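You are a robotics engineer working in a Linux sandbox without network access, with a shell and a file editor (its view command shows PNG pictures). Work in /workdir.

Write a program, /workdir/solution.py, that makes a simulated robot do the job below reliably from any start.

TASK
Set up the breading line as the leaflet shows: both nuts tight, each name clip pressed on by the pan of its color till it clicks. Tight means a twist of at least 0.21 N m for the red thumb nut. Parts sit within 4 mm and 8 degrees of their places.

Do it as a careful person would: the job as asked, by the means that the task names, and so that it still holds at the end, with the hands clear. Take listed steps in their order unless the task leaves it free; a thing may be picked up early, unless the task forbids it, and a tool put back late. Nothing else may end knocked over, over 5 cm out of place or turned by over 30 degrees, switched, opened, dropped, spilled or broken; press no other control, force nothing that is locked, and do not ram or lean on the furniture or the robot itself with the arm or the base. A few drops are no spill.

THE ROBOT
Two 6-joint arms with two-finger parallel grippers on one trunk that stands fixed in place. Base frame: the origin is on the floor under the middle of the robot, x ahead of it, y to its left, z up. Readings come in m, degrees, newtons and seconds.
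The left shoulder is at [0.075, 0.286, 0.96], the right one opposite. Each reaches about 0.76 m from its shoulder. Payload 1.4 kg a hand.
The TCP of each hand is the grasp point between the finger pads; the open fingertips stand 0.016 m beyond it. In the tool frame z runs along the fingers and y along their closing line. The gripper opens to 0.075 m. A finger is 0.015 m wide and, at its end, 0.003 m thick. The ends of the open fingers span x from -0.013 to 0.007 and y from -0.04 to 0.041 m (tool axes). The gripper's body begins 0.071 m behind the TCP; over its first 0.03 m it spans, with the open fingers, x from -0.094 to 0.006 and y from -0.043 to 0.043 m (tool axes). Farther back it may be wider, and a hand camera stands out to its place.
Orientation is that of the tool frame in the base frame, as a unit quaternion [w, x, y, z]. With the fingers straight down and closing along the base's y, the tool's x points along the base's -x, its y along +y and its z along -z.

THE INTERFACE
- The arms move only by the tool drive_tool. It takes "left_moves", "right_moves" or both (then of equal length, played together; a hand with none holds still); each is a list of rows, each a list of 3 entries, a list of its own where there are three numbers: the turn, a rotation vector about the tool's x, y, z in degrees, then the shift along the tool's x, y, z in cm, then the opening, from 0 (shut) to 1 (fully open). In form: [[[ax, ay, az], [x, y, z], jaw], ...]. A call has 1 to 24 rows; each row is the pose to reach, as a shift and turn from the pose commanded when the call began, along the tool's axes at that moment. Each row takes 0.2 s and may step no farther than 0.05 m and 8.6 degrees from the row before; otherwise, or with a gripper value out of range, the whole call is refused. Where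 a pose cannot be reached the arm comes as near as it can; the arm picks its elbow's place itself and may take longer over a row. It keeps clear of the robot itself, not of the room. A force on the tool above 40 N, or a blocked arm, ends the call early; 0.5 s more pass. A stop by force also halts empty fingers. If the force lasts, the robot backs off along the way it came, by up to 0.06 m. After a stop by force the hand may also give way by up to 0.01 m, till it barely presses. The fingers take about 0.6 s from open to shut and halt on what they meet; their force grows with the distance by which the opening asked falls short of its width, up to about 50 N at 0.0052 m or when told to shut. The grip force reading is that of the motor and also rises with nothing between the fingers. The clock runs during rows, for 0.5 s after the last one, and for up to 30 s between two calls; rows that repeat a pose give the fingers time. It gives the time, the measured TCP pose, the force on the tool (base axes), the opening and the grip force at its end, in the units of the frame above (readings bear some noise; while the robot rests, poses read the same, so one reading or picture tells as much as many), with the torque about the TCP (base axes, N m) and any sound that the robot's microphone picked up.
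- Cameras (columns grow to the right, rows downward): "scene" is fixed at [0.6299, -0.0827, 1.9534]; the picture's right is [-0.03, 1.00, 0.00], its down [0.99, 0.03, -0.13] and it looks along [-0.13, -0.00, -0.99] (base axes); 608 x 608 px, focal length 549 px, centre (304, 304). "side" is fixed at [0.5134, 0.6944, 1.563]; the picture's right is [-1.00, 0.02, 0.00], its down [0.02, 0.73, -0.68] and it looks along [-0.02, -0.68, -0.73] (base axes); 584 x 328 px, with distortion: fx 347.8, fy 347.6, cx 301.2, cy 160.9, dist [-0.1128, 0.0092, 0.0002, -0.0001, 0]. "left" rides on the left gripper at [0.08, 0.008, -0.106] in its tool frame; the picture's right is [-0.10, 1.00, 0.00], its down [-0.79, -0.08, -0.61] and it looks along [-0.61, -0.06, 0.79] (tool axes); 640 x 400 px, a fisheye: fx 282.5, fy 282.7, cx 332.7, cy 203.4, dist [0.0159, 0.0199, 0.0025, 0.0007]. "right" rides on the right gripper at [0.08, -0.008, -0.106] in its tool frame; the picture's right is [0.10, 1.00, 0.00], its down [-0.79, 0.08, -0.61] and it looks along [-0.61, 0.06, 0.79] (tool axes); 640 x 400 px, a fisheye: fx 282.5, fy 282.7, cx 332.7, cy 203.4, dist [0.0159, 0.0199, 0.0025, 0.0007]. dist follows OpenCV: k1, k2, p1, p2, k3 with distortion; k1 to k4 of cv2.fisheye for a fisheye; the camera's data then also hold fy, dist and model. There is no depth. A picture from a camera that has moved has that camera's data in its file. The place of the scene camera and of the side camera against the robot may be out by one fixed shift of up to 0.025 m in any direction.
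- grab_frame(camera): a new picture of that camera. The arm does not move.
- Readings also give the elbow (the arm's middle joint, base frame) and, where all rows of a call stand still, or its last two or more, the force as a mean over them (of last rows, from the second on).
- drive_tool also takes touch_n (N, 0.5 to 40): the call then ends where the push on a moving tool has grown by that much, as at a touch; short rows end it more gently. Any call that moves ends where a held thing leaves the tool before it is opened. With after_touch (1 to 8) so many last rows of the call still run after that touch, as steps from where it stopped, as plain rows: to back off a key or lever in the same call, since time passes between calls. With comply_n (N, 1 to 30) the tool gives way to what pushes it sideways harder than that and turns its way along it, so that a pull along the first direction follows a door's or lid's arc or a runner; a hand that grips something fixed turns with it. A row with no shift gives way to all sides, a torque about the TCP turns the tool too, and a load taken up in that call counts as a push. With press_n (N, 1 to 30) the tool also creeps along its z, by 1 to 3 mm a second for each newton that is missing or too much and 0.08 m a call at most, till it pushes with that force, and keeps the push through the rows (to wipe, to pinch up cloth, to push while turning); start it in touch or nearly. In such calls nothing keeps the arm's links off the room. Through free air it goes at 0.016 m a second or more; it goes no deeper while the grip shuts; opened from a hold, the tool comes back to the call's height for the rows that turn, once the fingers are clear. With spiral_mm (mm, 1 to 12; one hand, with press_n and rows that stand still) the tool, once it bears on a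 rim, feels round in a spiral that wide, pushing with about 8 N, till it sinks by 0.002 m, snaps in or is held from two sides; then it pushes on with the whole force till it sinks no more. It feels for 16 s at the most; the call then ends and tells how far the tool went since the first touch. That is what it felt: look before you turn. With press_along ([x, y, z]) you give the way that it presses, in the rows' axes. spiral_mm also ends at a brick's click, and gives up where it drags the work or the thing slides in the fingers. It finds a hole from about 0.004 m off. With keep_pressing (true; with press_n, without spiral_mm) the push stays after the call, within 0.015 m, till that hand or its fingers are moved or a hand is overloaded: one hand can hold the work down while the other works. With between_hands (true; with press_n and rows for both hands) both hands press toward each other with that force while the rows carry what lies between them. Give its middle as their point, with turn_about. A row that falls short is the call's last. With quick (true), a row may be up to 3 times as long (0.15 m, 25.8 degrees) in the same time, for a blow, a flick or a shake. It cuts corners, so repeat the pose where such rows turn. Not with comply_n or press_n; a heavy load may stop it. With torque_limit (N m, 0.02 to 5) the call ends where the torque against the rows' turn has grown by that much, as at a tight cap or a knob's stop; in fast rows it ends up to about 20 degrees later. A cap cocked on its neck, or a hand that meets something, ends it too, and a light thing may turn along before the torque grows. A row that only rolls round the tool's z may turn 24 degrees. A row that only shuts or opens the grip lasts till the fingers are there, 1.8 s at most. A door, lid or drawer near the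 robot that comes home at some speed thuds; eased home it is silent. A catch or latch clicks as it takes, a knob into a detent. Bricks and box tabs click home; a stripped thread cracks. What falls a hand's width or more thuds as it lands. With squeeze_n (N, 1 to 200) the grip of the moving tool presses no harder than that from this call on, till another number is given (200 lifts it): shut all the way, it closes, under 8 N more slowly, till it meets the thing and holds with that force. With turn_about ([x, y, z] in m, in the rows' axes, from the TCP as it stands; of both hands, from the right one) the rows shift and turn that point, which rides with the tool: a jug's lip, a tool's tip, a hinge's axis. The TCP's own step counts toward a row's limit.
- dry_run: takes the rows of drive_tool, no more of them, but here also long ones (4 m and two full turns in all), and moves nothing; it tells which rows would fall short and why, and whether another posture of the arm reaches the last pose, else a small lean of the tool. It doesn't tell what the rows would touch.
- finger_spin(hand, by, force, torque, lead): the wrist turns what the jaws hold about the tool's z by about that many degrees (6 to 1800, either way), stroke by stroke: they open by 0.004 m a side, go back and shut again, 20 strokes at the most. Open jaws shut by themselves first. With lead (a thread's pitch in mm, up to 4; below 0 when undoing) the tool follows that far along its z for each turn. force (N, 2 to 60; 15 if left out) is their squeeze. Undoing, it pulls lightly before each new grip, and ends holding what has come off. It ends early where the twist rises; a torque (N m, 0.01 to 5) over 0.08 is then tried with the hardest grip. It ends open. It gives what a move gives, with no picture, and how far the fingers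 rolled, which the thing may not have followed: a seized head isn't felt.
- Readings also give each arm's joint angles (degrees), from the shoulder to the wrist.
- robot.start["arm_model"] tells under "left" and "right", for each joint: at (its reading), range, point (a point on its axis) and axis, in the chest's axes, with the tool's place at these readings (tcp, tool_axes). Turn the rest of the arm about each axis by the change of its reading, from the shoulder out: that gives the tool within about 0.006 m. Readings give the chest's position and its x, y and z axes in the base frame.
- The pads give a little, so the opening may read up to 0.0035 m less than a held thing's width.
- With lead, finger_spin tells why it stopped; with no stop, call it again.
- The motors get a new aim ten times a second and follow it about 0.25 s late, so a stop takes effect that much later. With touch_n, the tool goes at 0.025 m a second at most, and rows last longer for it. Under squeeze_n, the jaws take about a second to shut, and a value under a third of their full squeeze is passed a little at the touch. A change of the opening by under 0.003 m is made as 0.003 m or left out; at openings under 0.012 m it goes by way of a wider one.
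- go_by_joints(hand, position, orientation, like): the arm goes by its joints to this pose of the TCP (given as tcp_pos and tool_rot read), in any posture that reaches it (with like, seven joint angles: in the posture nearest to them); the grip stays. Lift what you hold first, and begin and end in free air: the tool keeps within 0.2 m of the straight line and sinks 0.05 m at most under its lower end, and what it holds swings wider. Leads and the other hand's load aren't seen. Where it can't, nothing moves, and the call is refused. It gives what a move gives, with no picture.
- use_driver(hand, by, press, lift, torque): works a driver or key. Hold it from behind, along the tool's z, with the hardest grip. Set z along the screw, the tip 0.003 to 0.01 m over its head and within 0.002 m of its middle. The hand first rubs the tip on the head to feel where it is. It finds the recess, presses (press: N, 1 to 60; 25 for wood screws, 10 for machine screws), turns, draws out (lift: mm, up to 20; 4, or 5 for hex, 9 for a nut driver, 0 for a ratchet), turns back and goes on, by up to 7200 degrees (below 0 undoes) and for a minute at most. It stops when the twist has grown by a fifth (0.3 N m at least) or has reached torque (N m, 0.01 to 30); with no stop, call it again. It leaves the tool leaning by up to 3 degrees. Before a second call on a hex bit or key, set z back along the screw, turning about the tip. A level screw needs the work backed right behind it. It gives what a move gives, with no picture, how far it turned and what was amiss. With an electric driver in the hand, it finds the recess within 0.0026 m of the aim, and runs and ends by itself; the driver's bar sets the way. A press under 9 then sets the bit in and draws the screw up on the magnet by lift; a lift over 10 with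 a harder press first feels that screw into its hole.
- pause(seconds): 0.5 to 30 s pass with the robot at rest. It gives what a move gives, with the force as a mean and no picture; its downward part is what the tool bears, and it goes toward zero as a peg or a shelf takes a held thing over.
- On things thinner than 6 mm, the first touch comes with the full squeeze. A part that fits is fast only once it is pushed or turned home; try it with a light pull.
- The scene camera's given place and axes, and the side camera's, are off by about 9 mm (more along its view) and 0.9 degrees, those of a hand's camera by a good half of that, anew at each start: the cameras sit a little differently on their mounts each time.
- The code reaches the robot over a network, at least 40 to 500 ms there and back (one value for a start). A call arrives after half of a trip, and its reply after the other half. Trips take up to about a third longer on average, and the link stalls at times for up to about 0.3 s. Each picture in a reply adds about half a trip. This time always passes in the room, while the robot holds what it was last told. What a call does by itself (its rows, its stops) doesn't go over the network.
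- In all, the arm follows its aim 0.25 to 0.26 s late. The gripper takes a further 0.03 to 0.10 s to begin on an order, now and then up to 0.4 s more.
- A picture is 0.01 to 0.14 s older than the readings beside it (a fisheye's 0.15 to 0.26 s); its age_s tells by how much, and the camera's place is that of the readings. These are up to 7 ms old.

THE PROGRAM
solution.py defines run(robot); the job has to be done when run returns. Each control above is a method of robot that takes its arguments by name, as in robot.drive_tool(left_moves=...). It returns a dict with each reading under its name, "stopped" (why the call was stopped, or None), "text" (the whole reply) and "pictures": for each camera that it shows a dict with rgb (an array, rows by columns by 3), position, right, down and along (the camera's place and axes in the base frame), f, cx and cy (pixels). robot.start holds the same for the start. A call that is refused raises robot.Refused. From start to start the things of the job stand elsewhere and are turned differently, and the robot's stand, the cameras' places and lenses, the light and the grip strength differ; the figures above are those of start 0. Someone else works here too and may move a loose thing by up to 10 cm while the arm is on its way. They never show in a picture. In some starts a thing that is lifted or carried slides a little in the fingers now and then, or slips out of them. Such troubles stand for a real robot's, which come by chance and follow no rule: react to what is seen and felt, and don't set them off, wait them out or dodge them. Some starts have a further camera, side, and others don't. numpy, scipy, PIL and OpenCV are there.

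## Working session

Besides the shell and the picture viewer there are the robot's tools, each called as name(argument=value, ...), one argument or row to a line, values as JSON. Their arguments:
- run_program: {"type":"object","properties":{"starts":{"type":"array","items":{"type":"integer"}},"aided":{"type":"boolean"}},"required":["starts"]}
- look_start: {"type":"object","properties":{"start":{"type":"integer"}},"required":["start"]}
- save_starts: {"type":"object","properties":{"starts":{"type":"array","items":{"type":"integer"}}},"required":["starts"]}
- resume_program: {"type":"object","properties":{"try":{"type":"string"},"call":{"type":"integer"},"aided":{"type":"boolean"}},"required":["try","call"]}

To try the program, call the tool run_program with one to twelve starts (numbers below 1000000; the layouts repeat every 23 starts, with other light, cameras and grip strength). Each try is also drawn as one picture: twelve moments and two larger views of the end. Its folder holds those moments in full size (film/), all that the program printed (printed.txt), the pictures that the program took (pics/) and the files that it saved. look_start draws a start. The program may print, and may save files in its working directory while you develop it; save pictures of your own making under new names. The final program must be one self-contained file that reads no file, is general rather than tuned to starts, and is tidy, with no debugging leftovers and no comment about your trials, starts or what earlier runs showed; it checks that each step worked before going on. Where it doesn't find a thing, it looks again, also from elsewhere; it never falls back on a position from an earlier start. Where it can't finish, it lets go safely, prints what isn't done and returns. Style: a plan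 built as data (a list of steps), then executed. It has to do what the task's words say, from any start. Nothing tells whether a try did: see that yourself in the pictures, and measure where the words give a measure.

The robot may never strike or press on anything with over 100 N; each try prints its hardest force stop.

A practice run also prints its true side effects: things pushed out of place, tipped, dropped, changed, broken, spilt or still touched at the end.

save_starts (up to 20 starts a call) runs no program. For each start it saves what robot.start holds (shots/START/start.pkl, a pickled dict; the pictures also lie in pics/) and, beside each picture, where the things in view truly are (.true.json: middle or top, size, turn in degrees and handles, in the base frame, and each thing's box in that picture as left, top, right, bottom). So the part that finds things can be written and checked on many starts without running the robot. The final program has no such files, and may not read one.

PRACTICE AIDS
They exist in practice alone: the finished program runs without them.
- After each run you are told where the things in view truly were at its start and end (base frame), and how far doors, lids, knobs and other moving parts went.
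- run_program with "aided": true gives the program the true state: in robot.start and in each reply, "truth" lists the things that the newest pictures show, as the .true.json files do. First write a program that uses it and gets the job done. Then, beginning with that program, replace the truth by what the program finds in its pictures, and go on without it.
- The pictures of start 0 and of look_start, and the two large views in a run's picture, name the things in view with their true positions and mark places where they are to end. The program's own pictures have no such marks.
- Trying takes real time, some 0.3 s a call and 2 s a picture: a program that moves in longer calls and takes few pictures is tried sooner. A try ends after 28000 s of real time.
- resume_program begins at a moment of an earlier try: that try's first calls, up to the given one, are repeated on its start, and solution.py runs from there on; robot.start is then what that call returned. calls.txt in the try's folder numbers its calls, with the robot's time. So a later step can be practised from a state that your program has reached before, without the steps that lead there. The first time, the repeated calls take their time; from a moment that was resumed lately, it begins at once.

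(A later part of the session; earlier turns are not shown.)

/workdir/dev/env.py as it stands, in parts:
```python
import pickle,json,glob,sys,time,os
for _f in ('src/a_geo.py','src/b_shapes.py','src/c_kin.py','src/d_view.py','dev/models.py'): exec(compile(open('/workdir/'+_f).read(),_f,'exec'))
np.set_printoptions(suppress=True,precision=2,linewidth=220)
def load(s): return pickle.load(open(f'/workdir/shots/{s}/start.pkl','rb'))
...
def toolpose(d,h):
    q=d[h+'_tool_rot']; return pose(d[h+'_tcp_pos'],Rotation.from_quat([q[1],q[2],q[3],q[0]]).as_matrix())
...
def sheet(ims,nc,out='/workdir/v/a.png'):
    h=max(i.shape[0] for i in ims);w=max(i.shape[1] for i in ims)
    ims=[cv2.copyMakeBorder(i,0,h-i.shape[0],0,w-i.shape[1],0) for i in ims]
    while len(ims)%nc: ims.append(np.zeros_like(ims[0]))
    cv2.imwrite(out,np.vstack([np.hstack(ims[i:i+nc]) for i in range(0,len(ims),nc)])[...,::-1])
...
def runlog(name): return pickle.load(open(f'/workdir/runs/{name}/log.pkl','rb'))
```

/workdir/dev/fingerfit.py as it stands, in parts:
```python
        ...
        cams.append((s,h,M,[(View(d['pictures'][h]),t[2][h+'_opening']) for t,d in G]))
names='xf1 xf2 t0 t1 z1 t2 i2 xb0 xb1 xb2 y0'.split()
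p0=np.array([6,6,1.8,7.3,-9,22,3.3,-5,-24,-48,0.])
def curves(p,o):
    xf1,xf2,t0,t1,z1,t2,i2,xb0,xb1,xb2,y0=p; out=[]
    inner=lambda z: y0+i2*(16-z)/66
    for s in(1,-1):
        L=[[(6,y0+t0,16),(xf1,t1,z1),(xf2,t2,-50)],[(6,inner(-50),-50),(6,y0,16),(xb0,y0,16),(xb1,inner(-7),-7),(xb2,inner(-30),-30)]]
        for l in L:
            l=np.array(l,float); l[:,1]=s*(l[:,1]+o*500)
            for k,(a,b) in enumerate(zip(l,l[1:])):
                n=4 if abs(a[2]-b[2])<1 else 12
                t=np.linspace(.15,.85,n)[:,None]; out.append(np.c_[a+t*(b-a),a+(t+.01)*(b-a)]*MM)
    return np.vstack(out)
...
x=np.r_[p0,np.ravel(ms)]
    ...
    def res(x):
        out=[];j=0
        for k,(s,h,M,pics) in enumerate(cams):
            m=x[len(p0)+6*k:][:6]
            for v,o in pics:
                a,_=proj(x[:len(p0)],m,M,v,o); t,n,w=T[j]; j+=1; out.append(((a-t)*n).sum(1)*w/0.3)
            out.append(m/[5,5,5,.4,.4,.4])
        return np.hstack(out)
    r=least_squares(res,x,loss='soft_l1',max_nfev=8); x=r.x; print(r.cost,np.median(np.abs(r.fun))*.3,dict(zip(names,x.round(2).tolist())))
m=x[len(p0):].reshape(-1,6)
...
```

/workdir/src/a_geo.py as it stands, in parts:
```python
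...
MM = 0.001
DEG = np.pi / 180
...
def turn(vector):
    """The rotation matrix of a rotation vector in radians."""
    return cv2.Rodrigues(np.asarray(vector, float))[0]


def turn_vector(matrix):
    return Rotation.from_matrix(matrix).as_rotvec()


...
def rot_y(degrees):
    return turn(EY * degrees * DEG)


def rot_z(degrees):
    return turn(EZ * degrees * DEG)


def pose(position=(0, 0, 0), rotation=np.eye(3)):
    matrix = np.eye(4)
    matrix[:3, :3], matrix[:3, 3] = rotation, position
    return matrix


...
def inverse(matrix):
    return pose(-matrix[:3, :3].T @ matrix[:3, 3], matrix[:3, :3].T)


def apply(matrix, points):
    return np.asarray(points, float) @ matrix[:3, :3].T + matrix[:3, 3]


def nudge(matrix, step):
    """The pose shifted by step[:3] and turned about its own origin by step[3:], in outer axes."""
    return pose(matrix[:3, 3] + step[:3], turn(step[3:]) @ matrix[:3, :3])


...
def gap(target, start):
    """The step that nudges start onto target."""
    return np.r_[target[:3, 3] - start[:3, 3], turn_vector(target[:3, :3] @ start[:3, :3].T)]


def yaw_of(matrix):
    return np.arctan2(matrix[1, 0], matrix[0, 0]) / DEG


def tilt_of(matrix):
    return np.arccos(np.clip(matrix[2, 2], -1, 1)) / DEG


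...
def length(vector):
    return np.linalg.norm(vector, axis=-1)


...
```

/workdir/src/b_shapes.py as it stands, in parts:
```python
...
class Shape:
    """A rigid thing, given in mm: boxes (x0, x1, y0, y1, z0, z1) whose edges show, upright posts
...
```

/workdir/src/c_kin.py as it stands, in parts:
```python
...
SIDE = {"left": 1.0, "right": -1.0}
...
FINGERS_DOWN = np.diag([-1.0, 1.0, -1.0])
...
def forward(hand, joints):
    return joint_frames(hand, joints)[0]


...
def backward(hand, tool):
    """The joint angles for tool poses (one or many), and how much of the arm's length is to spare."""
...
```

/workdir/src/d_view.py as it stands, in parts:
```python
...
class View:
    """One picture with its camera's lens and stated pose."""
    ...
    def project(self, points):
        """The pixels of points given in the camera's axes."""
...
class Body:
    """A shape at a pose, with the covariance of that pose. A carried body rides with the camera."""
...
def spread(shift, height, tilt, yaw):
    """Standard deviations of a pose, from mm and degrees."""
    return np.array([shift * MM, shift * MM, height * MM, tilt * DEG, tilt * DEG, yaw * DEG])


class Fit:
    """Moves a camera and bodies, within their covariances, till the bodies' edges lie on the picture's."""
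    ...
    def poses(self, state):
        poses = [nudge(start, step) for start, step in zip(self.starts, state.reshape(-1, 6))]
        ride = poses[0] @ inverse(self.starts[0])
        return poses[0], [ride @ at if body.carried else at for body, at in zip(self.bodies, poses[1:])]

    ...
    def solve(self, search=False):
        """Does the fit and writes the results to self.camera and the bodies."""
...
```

View /workdir/v/a.png

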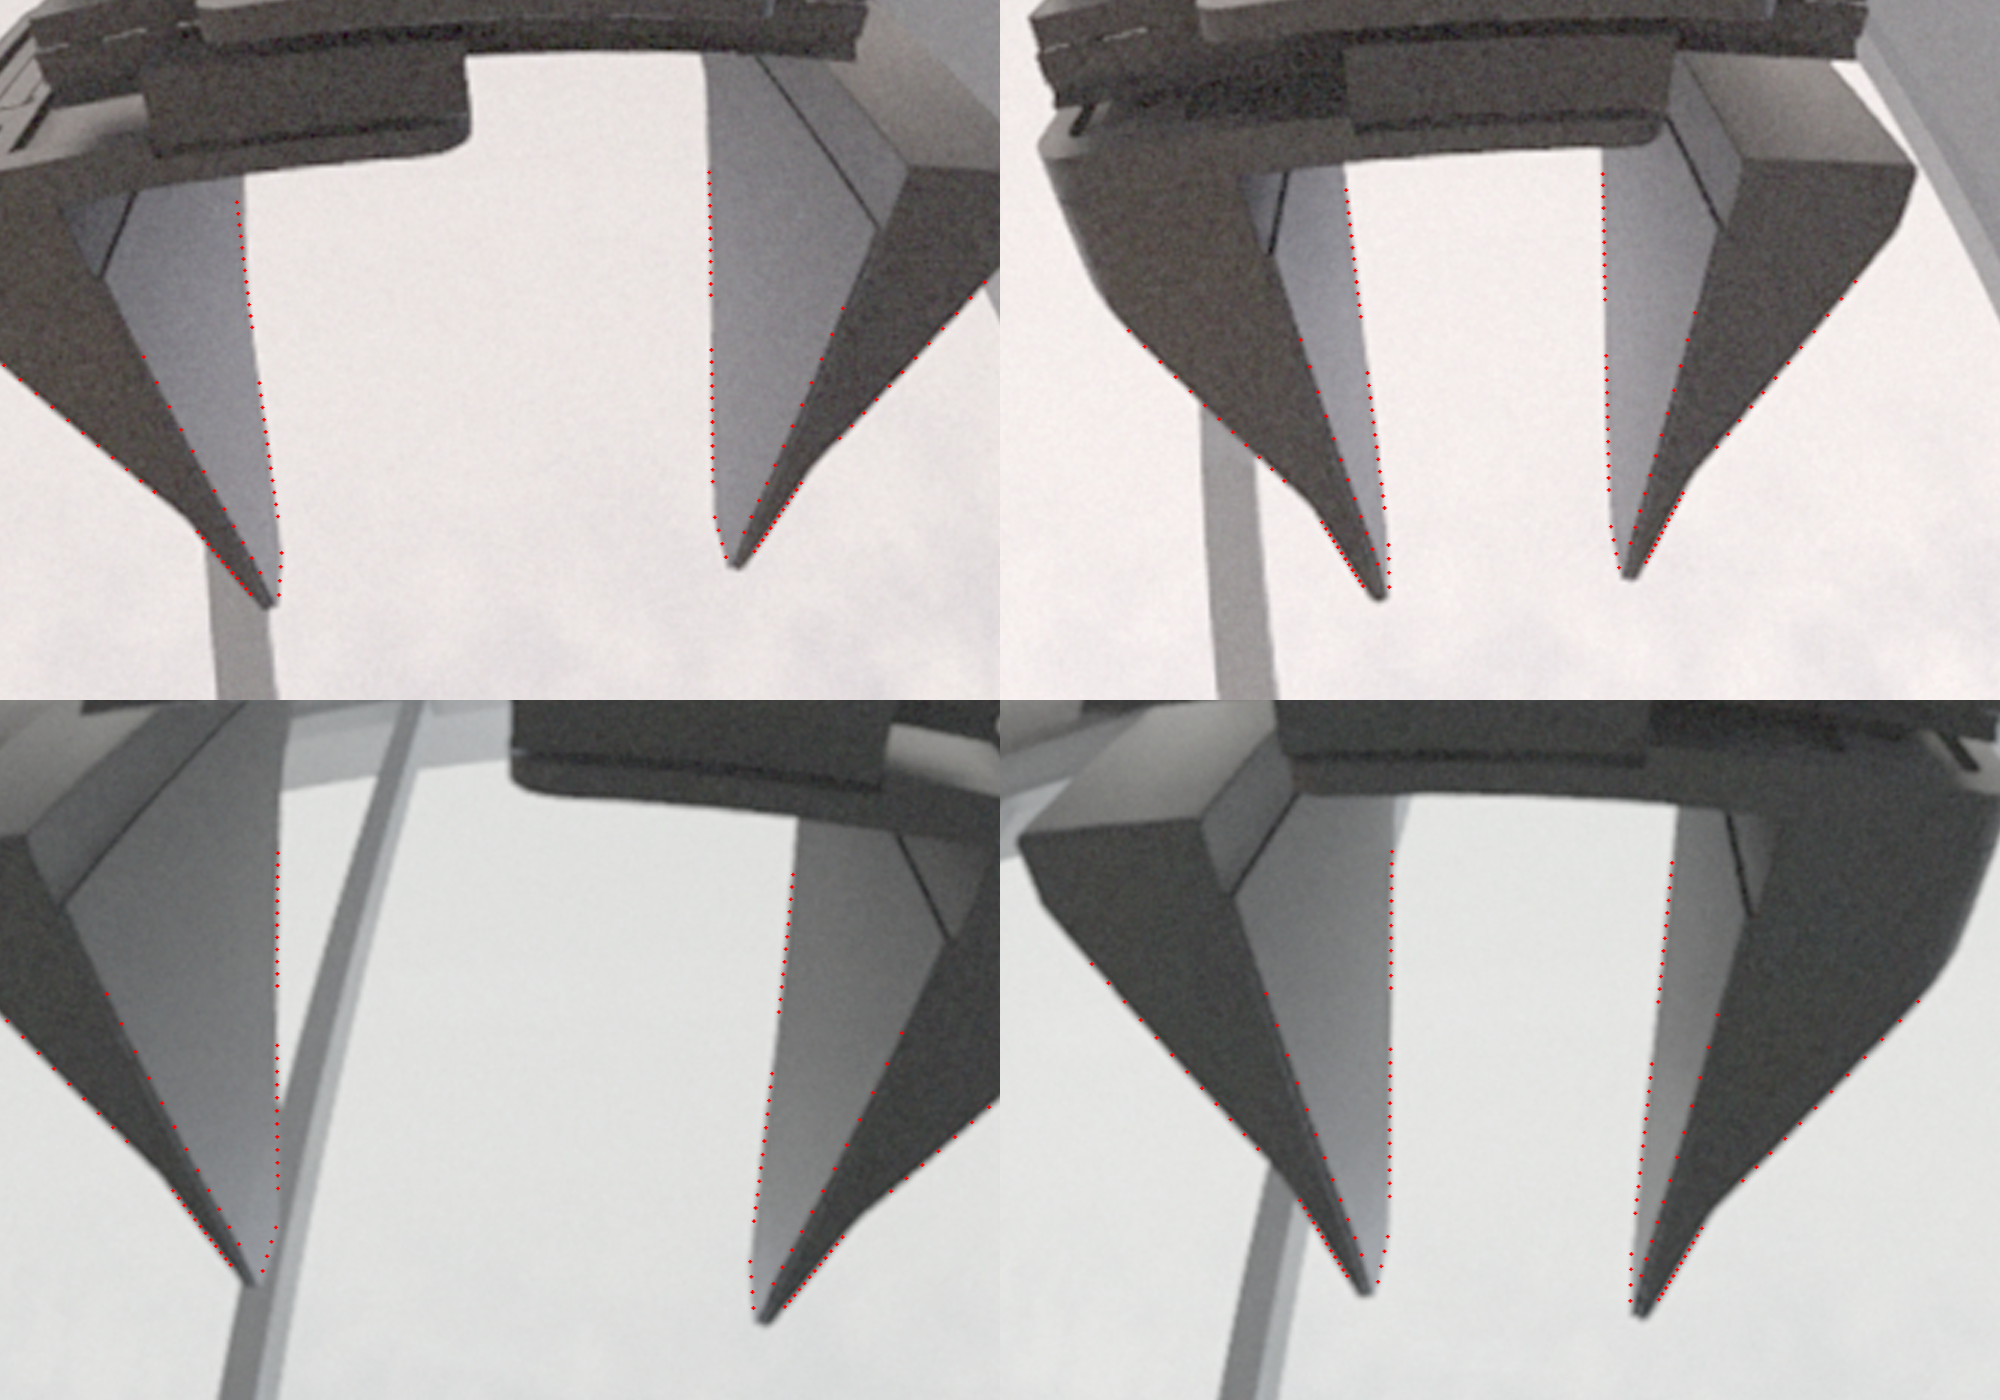

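```bash
cd /workdir; python - <<'E'
s=open('dev/fingerfit.py').read()
s=s.replace("names='xf1 xf2 t0 t1 z1 t2 i2 xb0 xb1 xb2 y0'.split()","names='xf1 xf2 t0 t1 z1 t2 i2 xb0 xb1 xb2 y0 xi zb xt'.split()")
s=s.replace("p0=np.array([6,6,1.8,7.3,-9,22,3.3,-5,-24,-48,0.])","p0=np.array([6,6,2.8,7.2,-9.6,24,3.5,-5.7,-28,-48,0.,6,16,6])")
s=s.replace("xb2,y0=p;","xb2,y0,xi,zb,xt=p;")
s=s.replace("[(6,inner(-50),-50),(6,y0,16),(xb0,y0,16),","[(xi,inner(-50),-50),(6,y0,16),(xb0,y0,zb),").replace("(xb2,inner(-30),-30)]]","(xb2,inner(-30),-30)],[(xt,.9,16),(xt,1.7,16)]]")
s=s.replace("n=4 if abs(a[2]-b[2])<1 else 12","n=4 if len(l)==2 or (k==1 and len(l)==5) else 12")
s=s.replace("out.append(m/[5,5,5,.4,.4,.4])\n        return","out.append(m/[5,5,5,.4,.4,.4])\n        out.append(np.tile(x[len(p0):].reshape(-1,6).mean(0)[3:]*5,30))\n        return")
open('dev/fingerfit.py','w').write(s)
E
python dev/fingerfit.py | tail -15; cat > t.py <<'E'
exec(open('dev/env.py').read())
for r in('007_start21','007_start5'):
  st,log=runlog(r)
  for h in('left','right'):
    D=np.array([backward(h,toolpose(d,h))[0]-np.delete(d[h+'_joint angles'],2) for t,d in log if t[0]=='move' and t[1]==h]); print(h,D.mean(0),D.std(0))
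    E=np.array([np.delete(d[h+'_joint angles'],2)-backward(h,pose(t[2],t[3]))[0] for t,d in log if t[0]=='move' and t[1]==h][:11]); print(E)
print({k:v for k,v in st['pictures']['left'].items() if k!='rgb'}); print(log[0][1]['text'])
E
python t.py
```

```text
878.5582722222462 0.10351750536754305 {'xf1': 6.45, 'xf2': 6.48, 't0': 3.04, 't1': 7.16, 'z1': -10.04, 't2': 24.02, 'i2': 3.37, 'xb0': -5.52, 'xb1': -27.6, 'xb2': -46.23, 'y0': -0.27, 'xi': 7.02, 'zb': 15.88, 'xt': 6.76}
747.6360594128557 0.10544760826018262 {'xf1': 6.44, 'xf2': 6.46, 't0': 3.03, 't1': 7.16, 'z1': -10.07, 't2': 24.03, 'i2': 3.38, 'xb0': -5.62, 'xb1': -27.57, 'xb2': -46.22, 'y0': -0.28, 'xi': 7.0, 'zb': 15.72, 'xt': 6.74}
(21, 'left') [-4.07 -2.89  5.62  0.04  0.23  0.25] [-2.48 -0.    7.1 ]
(21, 'right') [ 6.26 -3.2  -5.14 -0.12 -0.   -0.15] [-2.57 -2.04 -8.07]
(0, 'left') [-0.3   2.43 -0.78  0.22 -0.08  0.41] [ 2.44  0.53 -0.58]
(0, 'right') [-11.04  -0.62  15.23  -0.44  -0.34   0.49] [-1.73 -0.69 18.73]
(13, 'left') [-3.37  3.54  8.06 -0.37  0.16 -0.58] [ 3.84 -2.55  8.22]
(13, 'right') [-4.29 -1.69  5.08  0.09 -0.3  -0.03] [-2.09  0.13  6.53]
(19, 'left') [ 1.8  -0.39 -3.51  0.3  -0.57  0.1 ] [-0.56  0.76 -3.85]
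(19, 'right') [ 2.47  2.89  2.35 -0.03  0.27 -0.41] [ 3.12 -3.16  0.52]
(2, 'left') [ 4.49 -1.33  6.04 -0.54  0.27  0.01] [-1.76 -7.13  2.12]
(2, 'right') [5.02 1.2  1.34 0.32 0.54 0.03] [ 1.68 -4.67 -1.94]
(5, 'left') [-0.34  1.18  5.92  0.04  0.06  0.11] [ 1.19 -3.45  4.82]
(5, 'right') [ 1.35 -0.86  5.99 -0.72 -0.26 -0.26] [-0.74 -4.79  3.87]
[-0.17  0.02  3.85 -0.1  -0.   -0.  ] [4.69 2.12 5.25 0.33 0.31 0.3 ]
left [ 0.    0.    0.01 -0.    0.    0.01] [0.04 0.05 0.08 0.08 0.06 0.06]
[[ 0.3  -1.    0.96  1.04 -0.4   0.8 ]
 [ 0.47  1.05 -1.05  1.18  0.55  0.37]
 [ 0.37  1.05 -1.05  1.18  0.55  0.37]
 [ 0.37  1.05 -0.95  1.18  0.55  0.37]
 [ 0.27  1.05 -0.95  1.18  0.15  0.37]
 [-0.5  -1.02  1.68 -1.96  0.5  -1.1 ]
 [ 0.5   1.68 -0.72  0.64  0.4   0.7 ]
 [ 0.4   1.68 -0.72  0.64  0.2  -1.  ]
 [ 0.3   1.68 -0.72  0.64  0.2  -1.  ]
 [ 0.3   1.58 -0.72  0.64  0.1  -0.9 ]
 [ 0.1   1.58 -0.62  0.54  0.1  -0.9 ]]
right [ 0.03  0.03 -0.04  0.04 -0.   -0.03] [0.03 0.05 0.09 0.08 0.07 0.06]
[[-0.5  -0.9   0.86  1.04 -0.3  -1.5 ]
 [ 0.47  1.15 -1.25  1.28  0.85  0.37]
 [ 0.47  1.15 -1.15  1.28  0.75  0.37]
 [ 0.37  1.05 -0.65  0.78  0.55  0.37]
 [ 0.37  1.05 -0.55  0.58  0.55  0.37]
 [-0.3  -1.12  1.58 -1.76  0.5  -1.1 ]
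 [ 0.5   1.68 -0.72  0.64  0.5   0.8 ]
 [ 0.5   1.58 -0.52  0.34  0.5  -1.  ]
 [ 0.4   1.38 -0.32  0.24  0.4  -1.1 ]
 [ 0.4   1.38 -0.42  0.34  0.4  -1.  ]
 [ 0.1   1.28 -0.42  0.24  0.4  -0.8 ]]
left [-0.01  0.   -0.02  0.01 -0.02  0.02] [0.02 0.06 0.08 0.08 0.07 0.04]
[[ 0.    0.2   0.66  1.64  1.    1.5 ]
 [ 0.27  0.75 -1.05  1.38  0.65  0.27]
 [ 0.27  0.75 -0.95  1.38  0.65  0.27]
 [ 0.17  0.75 -0.95  1.38  0.35  0.27]
 [ 0.17  0.75 -0.95  1.38  0.45  0.27]
 [-0.4  -1.22  1.68 -1.96  0.7  -0.9 ]
 [ 0.4   1.48 -0.62  0.54  0.5   1.  ]
 [ 0.4   1.48 -0.62  0.64  0.5  -0.7 ]
 [ 0.2   1.48 -0.62  0.64  0.5  -0.8 ]
 [ 0.1   1.38 -0.52  0.54  0.4  -0.8 ]
 [-0.    1.38 -0.52  0.54  0.4  -0.7 ]]
right [ 0.01  0.01 -0.02  0.02  0.01 -0.  ] [0.04 0.05 0.09 0.08 0.06 0.07]
[[ 0.2   0.8   0.96  1.24  1.2   1.7 ]
 [ 0.17  1.15 -1.35  1.38  0.25  0.47]
 [ 0.17  1.15 -1.35  1.38  0.25  0.47]
 [ 0.17  1.15 -1.35  1.38  0.35  0.47]
 [ 0.27  1.15 -1.25  1.38  0.35  0.47]
 [-0.2  -0.72  1.28 -1.86  0.5  -1.  ]
 [ 0.4   1.78 -0.92  0.84  0.6   1.  ]
 [ 0.4   1.78 -0.92  0.84  0.4  -0.5 ]
 [ 0.4   1.78 -0.92  0.84  0.4  -1.  ]
 [ 0.2   1.68 -0.92  0.84  0.3  -0.9 ]
 [-0.    1.68 -0.82  0.84  0.3  -1.  ]]
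{'position': array([0.23, 0.14, 1.08]), 'right': array([0.11, 0.99, 0.  ]), 'down': array([ 0.78, -0.09,  0.61]), 'along': array([ 0.61, -0.07, -0.79]), 'f': 282.5, 'cx': 332.7, 'cy': 203.4, 'fy': 282.7, 'dist': array([0.02, 0.02, 0.  , 0.  ]), 'model': 'fisheye', 'age_s': 0.19}
time_s: 2.0
left_tcp_pos: [0.4108, 0.3018, 1.0149]
left_tool_rot: [0.152, -0.014, 0.988, 0.006]
left_ft_force: [-2.3, -0.2, -2.6]
left_torque: [0.01, 0.09, 0.06]
left_opening: 0.0751
left_grasp_force: 0.0
left_joint angles: [0.0, 11.2, 0.0, 83.9, 67.4, 91.0, 1.5]
left_elbow: [0.1309, 0.2999, 1.2192]
right_tcp_pos: [0.3152, -0.1056, 0.9735]
right_tool_rot: [-0.003, -0.008, 1.0, -0.007]
right_ft_force: [0.6, 0.2, 0.1]
right_torque: [0.0, 0.02, 0.0]
right_opening: 0.0751
right_grasp_force: 0.0
right_joint angles: [33.3, 19.5, 0.0, 83.2, 78.0, 90.4, 32.4]
right_elbow: [0.15, -0.241, 1.2089]
left joints allow a turn about the tool's z of: [120.0, -120.0]
chest position: [-0.0, 0.0001, 0.9599]
chest axes: [[1.0, 0.0, 0.0], [0.0, 1.0, 0.0], [0.0, 0.0, 1.0]]
```

```bash
cd /workdir; python - <<'E'
exec(open('dev/env.py').read())
P=np.array([[*load(s)[h+'_tcp_pos'],tilt_of(toolpose(load(s),h)@pose(rotation=FINGERS_DOWN)),yaw_of(toolpose(load(s),h)@pose(rotation=FINGERS_DOWN)),load(s)[h+'_opening']] for s in range(40) for h in('left','right')])
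print(P[::2].min(0),P[::2].max(0),P[1::2].min(0),P[1::2].max(0)); print(np.sort(P[::2,1]-P[1::2,1]))
E
cat > src/e_gripper.py <<'E'
# ---------------------------------------------------------------- the gripper's own shape (tool axes)

FULL_OPENING = 0.075
FINGERTIP = 0.016
FINGER_FRONT = 6.8
# Cuts through a finger in mm: z, x of its back edge, y of its inner and its outer face from the pad.
FINGER_CUTS = np.array([[16, -5.6, -0.3, 2.8], [-10, -30, 1.1, 7.2], [-30, -46.2, 2.1, 15.6],
                        [-50, -85, 3.1, 24], [-66, -94, 3.1, 25]])
PALM = [(-94, 7), (-44, 44), (-101, -60)]
WRIST_BOX = [(-76, -12), (-32, 32), (-200, -101)]


def finger_point(x, y, z, side, opening):
    return x, side * (y + opening / 2 / MM), z


def finger_edges(opening):
    """The edges of both fingers that the hand's own camera sees."""
    outer = [(6.4, y, z) for z, _, _, y in FINGER_CUTS[:4]]
    inner = [(7, 3.1, -50), (6, -0.3, 16)] + [(x, y, z) for z, x, y, _ in FINGER_CUTS[:3]]
    end = [(6.7, 0.4, 16), (6.7, 2.2, 16)]
    return Shape(lines=[[finger_point(*point, side, opening) for point in line]
                        for side in (-1, 1) for line in (outer, inner, end)], spacing=1.5)


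def gripper_pieces(opening):
    """The corners of convex pieces that make up the fingers and the palm."""
    pieces = [[finger_point(x, y, z, side, opening)
               for z, back, *faces in pair for x in (FINGER_FRONT, back) for y in faces]
              for side in (-1, 1) for pair in zip(FINGER_CUTS, FINGER_CUTS[1:])]
    return np.array(pieces + [list(itertools.product(*box)) for box in (PALM, WRIST_BOX)]) * MM


def fill(corners, count):
    """A grid of points through a piece with eight corners."""
    share = np.linspace([1, 0], [0, 1], count)
    return np.einsum("ai,bj,ck,ijkx->abcx", share, share, share, corners.reshape(2, 2, 2, 3)).reshape(-1, 3)


def mask_gripper(view, mount, opening):
    """Marks what the hand's own gripper covers in its camera's picture."""
    covered = np.zeros_like(view.usable)
    for corners in gripper_pieces(opening):
        pixels = view.project(apply(inverse(mount), fill(corners, 4)))
        cv2.fillConvexPoly(covered, cv2.convexHull(pixels.round().astype(np.int32)), 1)
    view.usable &= 1 - cv2.dilate(covered, np.ones((7, 7), np.uint8))


E
cat > src/f_arm.py <<'E'
# ---------------------------------------------------------------- one arm

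FRICTION = np.array([0.5, 1.35, 0.8, 0.65, 0.55, 0.8])
DROOP = np.array([0, -0.3, -0.15, 0, 0, 0])
# What is unknown of an arm: six joint offsets, its foot's shift, and how shoulder and elbow sag.
ARM_DOUBT = np.array([2, 1.5, 1.5, 2, 2, 3.5, 0.015, 0.015, 0.003, 0.7, 0.7])
JOINT_PLAY = np.array([0.15, 0.15, 0.15, 0.3, 0.3, 0.4])


class Trouble(Exception):
    """A step did not go as meant."""


def sag(joints, errors):
    upper = np.sin(joints[..., 1:2] * DEG)
    fore = np.sin((joints[..., 1:2] + joints[..., 2:3] - 14) * DEG)
    return errors[9] * (upper + fore) / 2 * np.eye(6)[1] + errors[10] * fore * np.eye(6)[2]


class Arm:
    """Knows where its tool truly is, and moves it in spite of soft, sticking joints."""

    def __init__(self, robot, hand):
        self.robot, self.hand = robot, hand
        self.read(robot.start)
        self.stated_mount = inverse(forward(hand, self.joints)) @ View(robot.start["pictures"][hand]).stated
        self.mount = self.stated_mount
        self.errors, self.error_cov = np.zeros(len(ARM_DOUBT)), np.diag(ARM_DOUBT ** 2)
        self.residual = np.zeros(6)
        self.bias, self.band, self.heading = DROOP.copy(), FRICTION.copy(), np.zeros(6)
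        self.command, self.jaw = self.joints, FULL_OPENING
        self.sounds = []

    def read(self, reply):
        w, x, y, z = reply[self.hand + "_tool_rot"]
        tool = pose(reply[self.hand + "_tcp_pos"], Rotation.from_quat([x, y, z, w]).as_matrix())
        self.joints = backward(self.hand, tool)[0]
        self.opening = reply[self.hand + "_opening"]
        self.reply = reply

    # Between readings and true poses.

    def modelled(self, joints, errors):
        tool = forward(self.hand, joints + errors[:6] + sag(joints, errors))
        return pose(tool[:3, 3] + errors[6:9], tool[:3, :3])

    def tool_at(self, joints):
        return nudge(self.modelled(joints, self.errors), self.residual)

    @property
    def tool(self):
        return self.tool_at(self.joints)

    def joints_for(self, tools):
        """The readings that put the tool truly at these poses, and the arm's length to spare."""
        tools = np.array(tools)
        tools[..., :3, 3] -= self.residual[:3] + self.errors[6:9]
        tools[..., :3, :3] = turn(-self.residual[3:]) @ tools[..., :3, :3]
        joints, spare = backward(self.hand, tools)
        joints = joints - self.errors[:6]
        return joints - sag(joints - sag(joints, self.errors), self.errors), spare

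    def picture(self):
        """A new picture of the hand's camera, with the joint readings that go with it."""
        view = View(self.robot.grab_frame(camera=self.hand)["pictures"][self.hand])
        self.joints = backward(self.hand, view.stated @ inverse(self.stated_mount))[0]
        return view

    def camera_belief(self):
        """The camera's likely pose, its covariance, and how the arm's errors move it."""
        camera = self.modelled(self.joints, self.errors) @ self.mount
        slopes = np.array([gap(self.modelled(self.joints, self.errors + 1e-4 * step) @ self.mount, camera)
                           for step in np.eye(len(self.errors))]).T / 1e-4
        play = slopes[:, :6] * JOINT_PLAY
        cov = slopes @ self.error_cov @ slopes.T + play @ play.T + np.diag(spread(0.7, 0.7, 0.1, 0.1) ** 2)
        return camera, cov, slopes

    def learn_camera(self, found, found_cov):
        """Takes in where a picture showed the camera to be."""
        camera, cov, slopes = self.camera_belief()
        gain = self.error_cov @ slopes.T @ np.linalg.inv(cov)
        self.errors = self.errors + gain @ gap(found, camera)
        self.error_cov = self.error_cov - gain @ (cov - found_cov) @ gain.T + np.diag((ARM_DOUBT / 60) ** 2)
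        self.residual = gap(found @ inverse(self.mount), self.modelled(self.joints, self.errors))

    def find_mount(self):
        """Finds the camera's true place on the hand from the fingers' outline. Gives how well it fits."""
        view, along = self.picture(), self.stated_mount[:3, 2]
        cov = np.diag(spread(3.5, 3.5, 0.4, 0.4) ** 2)
        cov[:3, :3] += np.outer(along, along) * (9 * MM) ** 2
        fingers = Body("fingers", finger_edges(self.opening), np.eye(4), np.zeros(6))
        fit = Fit(view, self.stated_mount, cov, [fingers]).solve(search=True)
        return fit.camera, fingers.agreement

    # Moving.

    def send(self, commands, hold=0, **options):
        """Plays joint commands as rows, in as many calls as it takes."""
        rows, before = [], self.command
        for command in commands:
            step = gap(forward(self.hand, command), forward(self.hand, before))
            count = int(max(length(step[:3]) / 0.04, length(step[3:]) / DEG / 7)) + 1
            rows += list(np.linspace(before, command, count + 1)[1:])
            before = command
        rows += [before] * hold
        for first in range(0, len(rows), 24):
            batch, origin = rows[first:first + 24], inverse(forward(self.hand, self.command))
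            steps = [origin @ forward(self.hand, row) for row in batch]
            moves = [[(turn_vector(step[:3, :3]) / DEG).tolist(), (step[:3, 3] * 100).tolist(),
                      float(np.clip(self.jaw / FULL_OPENING, 0, 1))] for step in steps]
            self.read(self.robot.drive_tool(**{self.hand + "_moves": moves}, **options))
            self.command = batch[-1]
            if self.reply["stopped"]:
                reason = self.reply["stopped"]
                self.resync()
                raise Trouble(f"the {self.hand} arm was stopped: {reason}")

    def resync(self):
        """Sets the arm's command to where the arm is."""
        tool, self.command = forward(self.hand, self.joints), self.joints
        x, y, z, w = Rotation.from_matrix(tool[:3, :3]).as_quat().tolist()
        self.read(self.robot.go_by_joints(hand=self.hand, position=tool[:3, 3].tolist(), orientation=[w, x, y, z]))
        self.heading = np.zeros(6)

    def follow(self, path, hold=3, free=True, **options):
        """Moves through joint readings, leading each joint by as much as its friction holds it back."""
        commands, command, rest, moved = [], self.command, self.joints, np.zeros(6, bool)
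        for joints in path:
            moving = np.abs(joints - rest) > 0.06
            self.heading = np.where(moving, np.sign(joints - rest), self.heading)
            command = np.where(moving, joints + self.bias + self.heading * self.band, command)
            rest, moved = np.where(moving, joints, rest), moved | moving
            commands.append(command)
        self.send(commands, hold, **options)
        if free:
            short = np.where(moved, rest - self.joints, 0)
            self.bias = self.bias + 0.55 * short
            self.band = np.clip(self.band + 0.25 * self.heading * short, 0.6 * FRICTION, 1.4 * FRICTION)

    def swing(self, joints, **options):
        """Moves the joints evenly to these readings."""
        count = int(np.abs((joints - self.joints) * (1.5, 1.5, 1.2, 1, 1, 0.8)).max() / 5.5) + 1
        self.follow(np.linspace(self.joints, joints, count + 1)[1:], **options)

    def line(self, tool, step=0.015, **options):
        """Moves the tool in a straight line to a true pose."""
        start = self.tool
        way = gap(tool, start)
        count = int(max(length(way[:3]) / step, length(way[3:]) / DEG / 5)) + 1
        self.follow(self.joints_for([nudge(start, way * (k + 1) / count) for k in range(count)])[0], **options)

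    def settle(self, tool, tolerance=0.001, tries=4):
        """Moves to a true pose and corrects till the readings agree."""
        for _ in range(tries):
            miss = gap(tool, self.tool)
            if length(miss * (1, 1, 0.5, 0.05, 0.05, 0.05)) < tolerance:
                break
            self.line(tool, hold=4)

    def grip(self, opening, **options):
        self.jaw = opening
        self.send([self.command], hold=4, **options)


E
cat > dev/wrap.py <<'E'


import pickle as _pk, time as _t
class Rec:
    def __init__(s,robot): s.r=robot; s.start=robot.start; s.Refused=robot.Refused; s.log=[]
    def __getattr__(s,n):
        f=getattr(s.r,n)
        def g(**k):
            d=f(**k); s.log.append((n,k,d)); return d
        return g
    def note(s,*a): s.log.append(('note',a,None))
    def save(s): _pk.dump((s.start,s.log),open('log.pkl','wb'))
np.set_printoptions(suppress=True,precision=2,linewidth=200)
def g6(v): return np.r_[v[:3]/MM,v[3:]/DEG]
def ori(yaw=0,pitch=0): return rot_z(yaw)@rot_y(-pitch)@FINGERS_DOWN
E
cat > dev/e3.py <<'E'
def run(robot):
    robot=Rec(robot)
    arms=[Arm(robot,h) for h in SIDE]
    for a in arms:
        s=SIDE[a.hand]; a.resync()
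        a.swing(a.joints_for(pose((0.45,0.32*s,1.12),ori(-5*s,72)))[0])
        robot.note('mount',a.hand); a.mount,ag=a.find_mount(); print(a.hand,g6(gap(a.mount,a.stated_mount)),round(ag,2))
        a.swing(a.joints_for(pose((0.14,0.6*s,1.04),ori(75*s,0)))[0])
    robot.grab_frame(camera='scene')
    for a in arms:
        s=SIDE[a.hand]
        for p,y,t in(((0.36,0.3,1.03),0,0),((0.42,0.1,0.98),-80,10),((0.45,0.3,0.95),60,0),((0.55,0.15,0.93),-15,35)):
            T=pose(np.multiply(p,(1,s,1)),ori(y*s,t)); a.swing(a.joints_for(T)[0]); e=g6(gap(a.tool,T))
            robot.note('over',a.hand); a.picture()
            if robot.start['time_s']==0 and t==35:
                a.settle(T); print(e,g6(gap(a.tool,T)),a.bias,a.band)
        a.swing(a.joints_for(pose((0.14,0.6*s,1.04),ori(75*s,0)))[0])
    robot.save()
E
cat src/*.py dev/wrap.py dev/e3.py > solution.py
sed -i "s#for _f in ('src/a_geo.py','src/b_shapes.py','src/c_kin.py','src/d_view.py','dev/models.py')#for _f in [f[9:] for f in sorted(glob.glob('/workdir/src/*.py'))]+['dev/models.py']#" dev/env.py
python - <<'E'
exec(open('/workdir/dev/env.py').read())
for h,s in SIDE.items():
  print(backward(h,pose((0.14,0.6*s,1.04),rot_z(75*s)@FINGERS_DOWN)),backward(h,pose((0.45,0.32*s,1.12),rot_z(-5*s)@rot_y(-72)@FINGERS_DOWN)))
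ims=[]
for s in(21,0,13,19,2,5):
    st,log=runlog(f'007_start{s}')
    for h in SIDE:
        t,d=[(t,d) for t,d in log if t[0]=='grab' and t[1]==h][0]
        class R: start=st; grab_frame=staticmethod(lambda camera: d)
        a=Arm(R,h); a.opening=t[2][h+'_opening']; t0=time.time(); m,ag=a.find_mount(); print(s,h,g6(gap(m,a.stated_mount)),round(ag,2),round(time.time()-t0,2))
        if s==21:
          for t,d in [(t,d) for t,d in log if t[0]=='grab' and t[1]==h][:3]:
            v=View(d['pictures'][h]); mask_gripper(v,m,t[2][h+'_opening']); im=v.rgb.copy(); im[v.usable==0,0]=160; ims.append(im[::-1,::-1])
sheet(ims,3)
E
```

```text
[ 0.25  0.02  0.97  0.11 -0.92  0.07] [0.34 0.48 1.02 1.56 0.92 0.08] [ 0.21 -0.51  0.97  0.   -0.92  0.07] [ 0.34 -0.1   1.02  1.53  1.03  0.08]
[0.22 0.23 0.24 0.28 0.3  0.31 0.31 0.33 0.53 0.56 0.57 0.57 0.58 0.58 0.59 0.59 0.59 0.59 0.59 0.6  0.61 0.61 0.61 0.61 0.62 0.63 0.63 0.64 0.65 0.65 0.65 0.66 0.66 0.7  0.92 0.92 0.92 0.92 0.92 0.92]
(array([-75.06,  20.65,  66.22,  93.13,  90.  ,  -0.06]), np.float64(0.05312952554238759)) (array([ -7.55, -20.53, 117.61,  11.34,  78.07,  -3.93]), np.float64(0.197724630819806))
(array([-75.06,  20.65,  66.22,  93.13,  90.  ,  -0.06]), np.float64(0.05312952554238759)) (array([ -7.55, -20.53, 117.61,  11.34,  78.07,  -3.93]), np.float64(0.197724630819806))
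21 left [-4.11 -3.03  5.57  0.05  0.22  0.17] 0.92 0.11
21 right [ 6.13 -2.89 -5.28 -0.1   0.08 -0.02] 0.95 0.1
0 left [-0.23  2.08 -0.84  0.18 -0.11  0.28] 0.95 0.1
0 right [-11.13  -0.56  15.01  -0.49  -0.25   0.56] 0.89 0.1
13 left [-3.35  3.56  7.98 -0.34  0.17 -0.6 ] 0.94 0.1
13 right [-4.25 -1.64  4.9   0.07 -0.28  0.02] 0.95 0.1
19 left [ 1.64 -0.43 -3.7   0.3  -0.41  0.08] 0.95 0.1
19 right [ 2.58  3.06  2.37 -0.04  0.25 -0.3 ] 0.94 0.11
2 left [ 4.4  -1.33  6.1  -0.49  0.3  -0.01] 0.93 0.1
2 right [5.11 1.32 1.45 0.3  0.46 0.09] 0.95 0.1
5 left [-0.22  1.13  5.79  0.11  0.04  0.04] 0.94 0.1
5 right [ 1.37 -0.6   5.87 -0.67 -0.23 -0.15] 0.92 0.1
```

View /workdir/v/a.png

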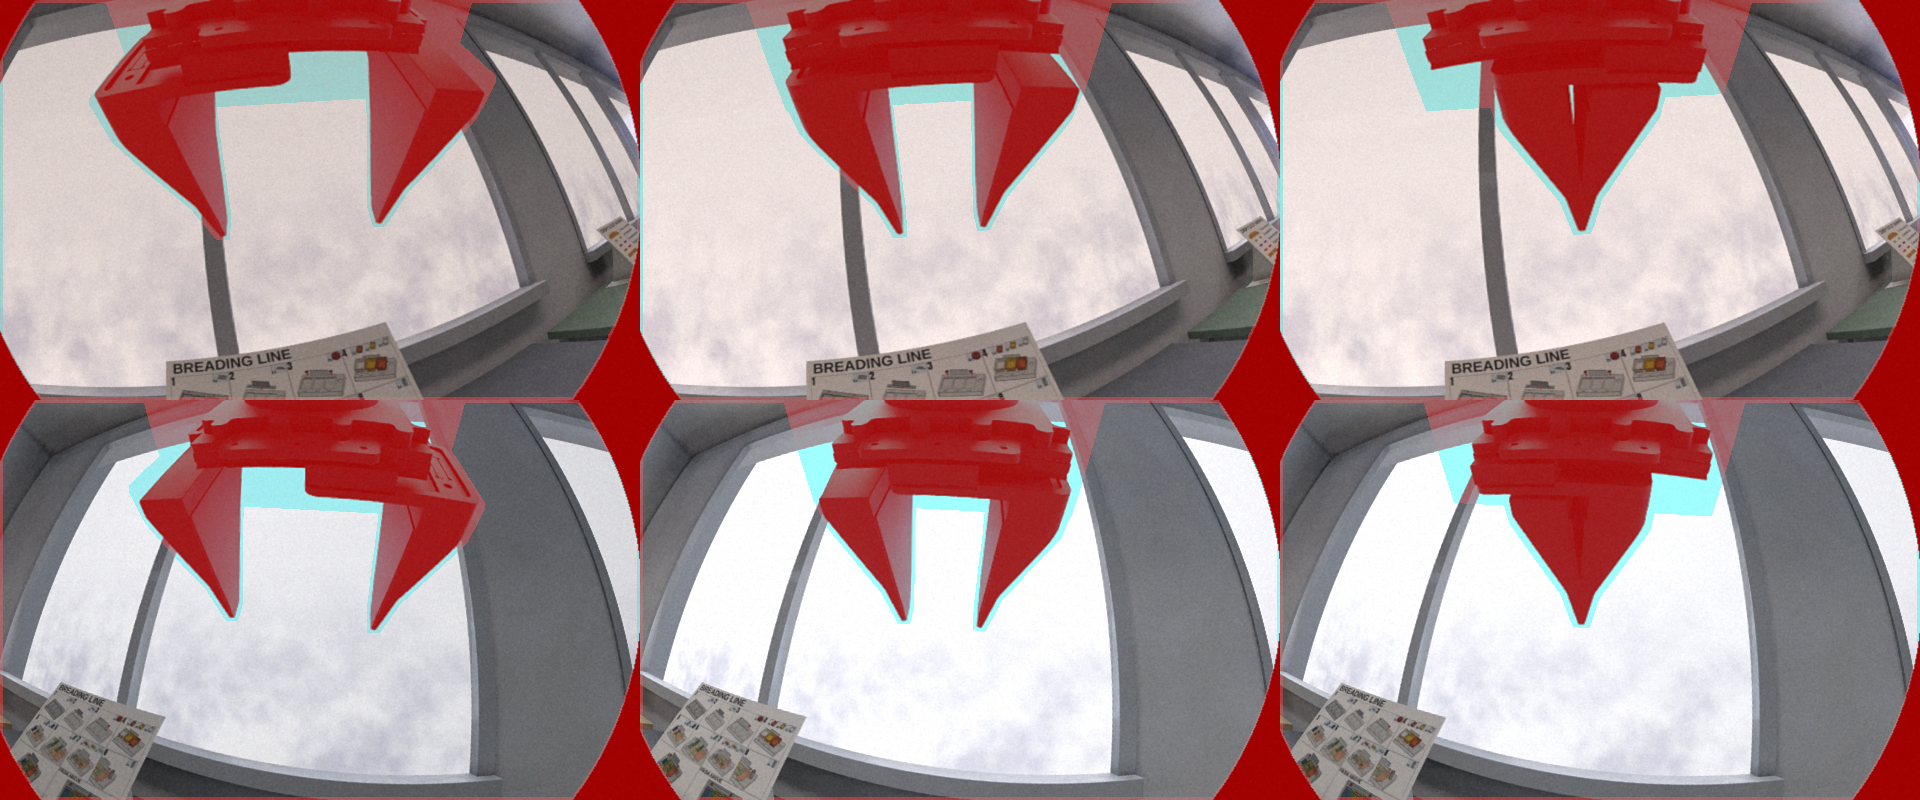

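```bash
cd /workdir; python - <<'E'
exec(open('/workdir/dev/env.py').read())
for p,y,t in(((0.38,0.3,1.0),0,0),((0.42,0.1,0.97),-80,10),((0.43,0.3,0.93),60,5),((0.55,0.15,0.93),-15,35)):
  print(backward('left',pose(p,rot_z(y)@rot_y(-t)@FINGERS_DOWN)))
print(forward('left',[-75,0,85,80,90,0]))
E
sed -i 's/a.swing(a.joints_for(pose((0.14,0.6\*s,1.04),ori(75\*s,0)))\[0\])/a.swing(np.array([-75,0,85,80,90,0.]))/; s/((0.36,0.3,1.03),0,0),((0.42,0.1,0.98),-80,10),((0.45,0.3,0.95),60,0)/((0.38,0.3,1.0),0,0),((0.42,0.1,0.97),-80,10),((0.43,0.3,0.93),60,5)/' dev/e3.py; cat src/*.py dev/wrap.py dev/e3.py > solution.py
```

```text
(array([-0.  , 20.86, 75.24, 83.9 , 90.  , -0.  ]), np.float64(0.07250120187457731))
(array([ 30.58,  32.68,  63.63,  77.15,  82.42, -48.98]), np.float64(0.04809123565885759))
(array([-3.78, 24.87, 84.83, 67.51, 94.15, 56.12]), np.float64(0.09608972771950658))
(array([17.29, 32.14, 78.78, 34.1 , 91.31,  1.87]), np.float64(0.08085028974067798))
[[-0.25 -0.97  0.07  0.13]
 [-0.93  0.26  0.25  0.57]
 [-0.26  0.   -0.97  1.06]
 [ 0.    0.    0.    1.  ]]
```

run_program(
  starts=[46],
)

```text
start 46: the program ran to its end; ended at 93 s after 39 calls; force stops 0; side effects: none; picture: runs/012_start46/film.png
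truly, at the start (base frame, m): breading frame middle [0.622, -0.059, 0.778], turned -85.0 degrees; white breading pan middle [0.551, 0.264, 0.765], turned -4.0 degrees; yellow breading pan middle [0.782, 0.282, 0.765], turned -137.0 degrees; orange breading pan middle [0.418, 0.253, 0.765], turned -3.0 degrees; sifting grid middle [0.714, -0.337, 0.761], turned -74.0 degrees; draining grid middle [0.561, -0.352, 0.761], turned -6.0 degrees; drip bridge middle [0.476, -0.377, 0.755], turned -169.0 degrees; drip bridge middle [0.413, -0.369, 0.755], turned 0.0 degrees; fork cup middle [0.513, -0.584, 0.782], turned -74.0 degrees; splash guard middle [0.443, -0.05, 0.777], turned -90.0 degrees; starch name clip middle [0.38, -0.099, 0.747], turned 79.0 degrees; egg name clip middle [0.383, 0.05, 0.747], turned -111.0 degrees; crumbs name clip middle [0.382, -0.211, 0.747], turned -8.0 degrees; red thumb nut middle [0.399, 0.135, 0.748], turned 85.0 degrees; red thumb nut middle [0.356, -0.321, 0.748], turned 155.0 degrees
truly, at the end (base frame, m): breading frame middle [0.622, -0.059, 0.778], turned -85.0 degrees; white breading pan middle [0.551, 0.264, 0.765], turned -4.0 degrees; yellow breading pan middle [0.782, 0.282, 0.765], turned -137.0 degrees; orange breading pan middle [0.418, 0.253, 0.765], turned -3.0 degrees; sifting grid middle [0.714, -0.337, 0.761], turned -74.0 degrees; draining grid middle [0.561, -0.352, 0.761], turned -6.0 degrees; drip bridge middle [0.476, -0.377, 0.755], turned -169.0 degrees; drip bridge middle [0.413, -0.369, 0.755], turned 0.0 degrees; fork cup middle [0.513, -0.584, 0.782], turned -74.0 degrees; splash guard middle [0.443, -0.05, 0.777], turned -90.0 degrees; starch name clip middle [0.38, -0.099, 0.747], turned 79.0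 degrees; egg name clip middle [0.383, 0.05, 0.747], turned -111.0 degrees; crumbs name clip middle [0.382, -0.211, 0.747], turned -8.0 degrees; red thumb nut middle [0.399, 0.135, 0.748], turned 85.0 degrees; red thumb nut middle [0.356, -0.321, 0.748], turned 155.0 degrees
left [-0.3  -3.14 -4.96  0.11  0.28 -0.2 ] 0.93
right [-9.45  1.92 16.62 -0.1   0.59 -0.57] 0.9
[-5.8  -0.4  -1.8   0.06  0.61  0.17] [-0.1  -1.3  -1.6  -0.01  0.14 -0.19] [-0.15  0.15 -0.6   0.19  0.07 -0.09] [0.3  1.25 0.91 0.73 0.76 0.9 ]
[-1.2   2.2   1.8   0.2  -0.2  -0.24] [ 0.1   0.2   0.2  -0.03 -0.12  0.05] [-0.21  0.33 -0.72  0.38 -0.01  0.03] [0.3  1.15 0.88 0.63 0.58 0.72]
```

```bash
cd /workdir; sed -i "s/a.settle(T); print(e.*/a.settle(T)/; s/; print(a.hand,g6(gap(a.mount,a.stated_mount)),round(ag,2))/; print(round(ag,2),end=' ')/" dev/e3.py; cat src/*.py dev/wrap.py dev/e3.py > solution.py
```

```text
(no output)
```

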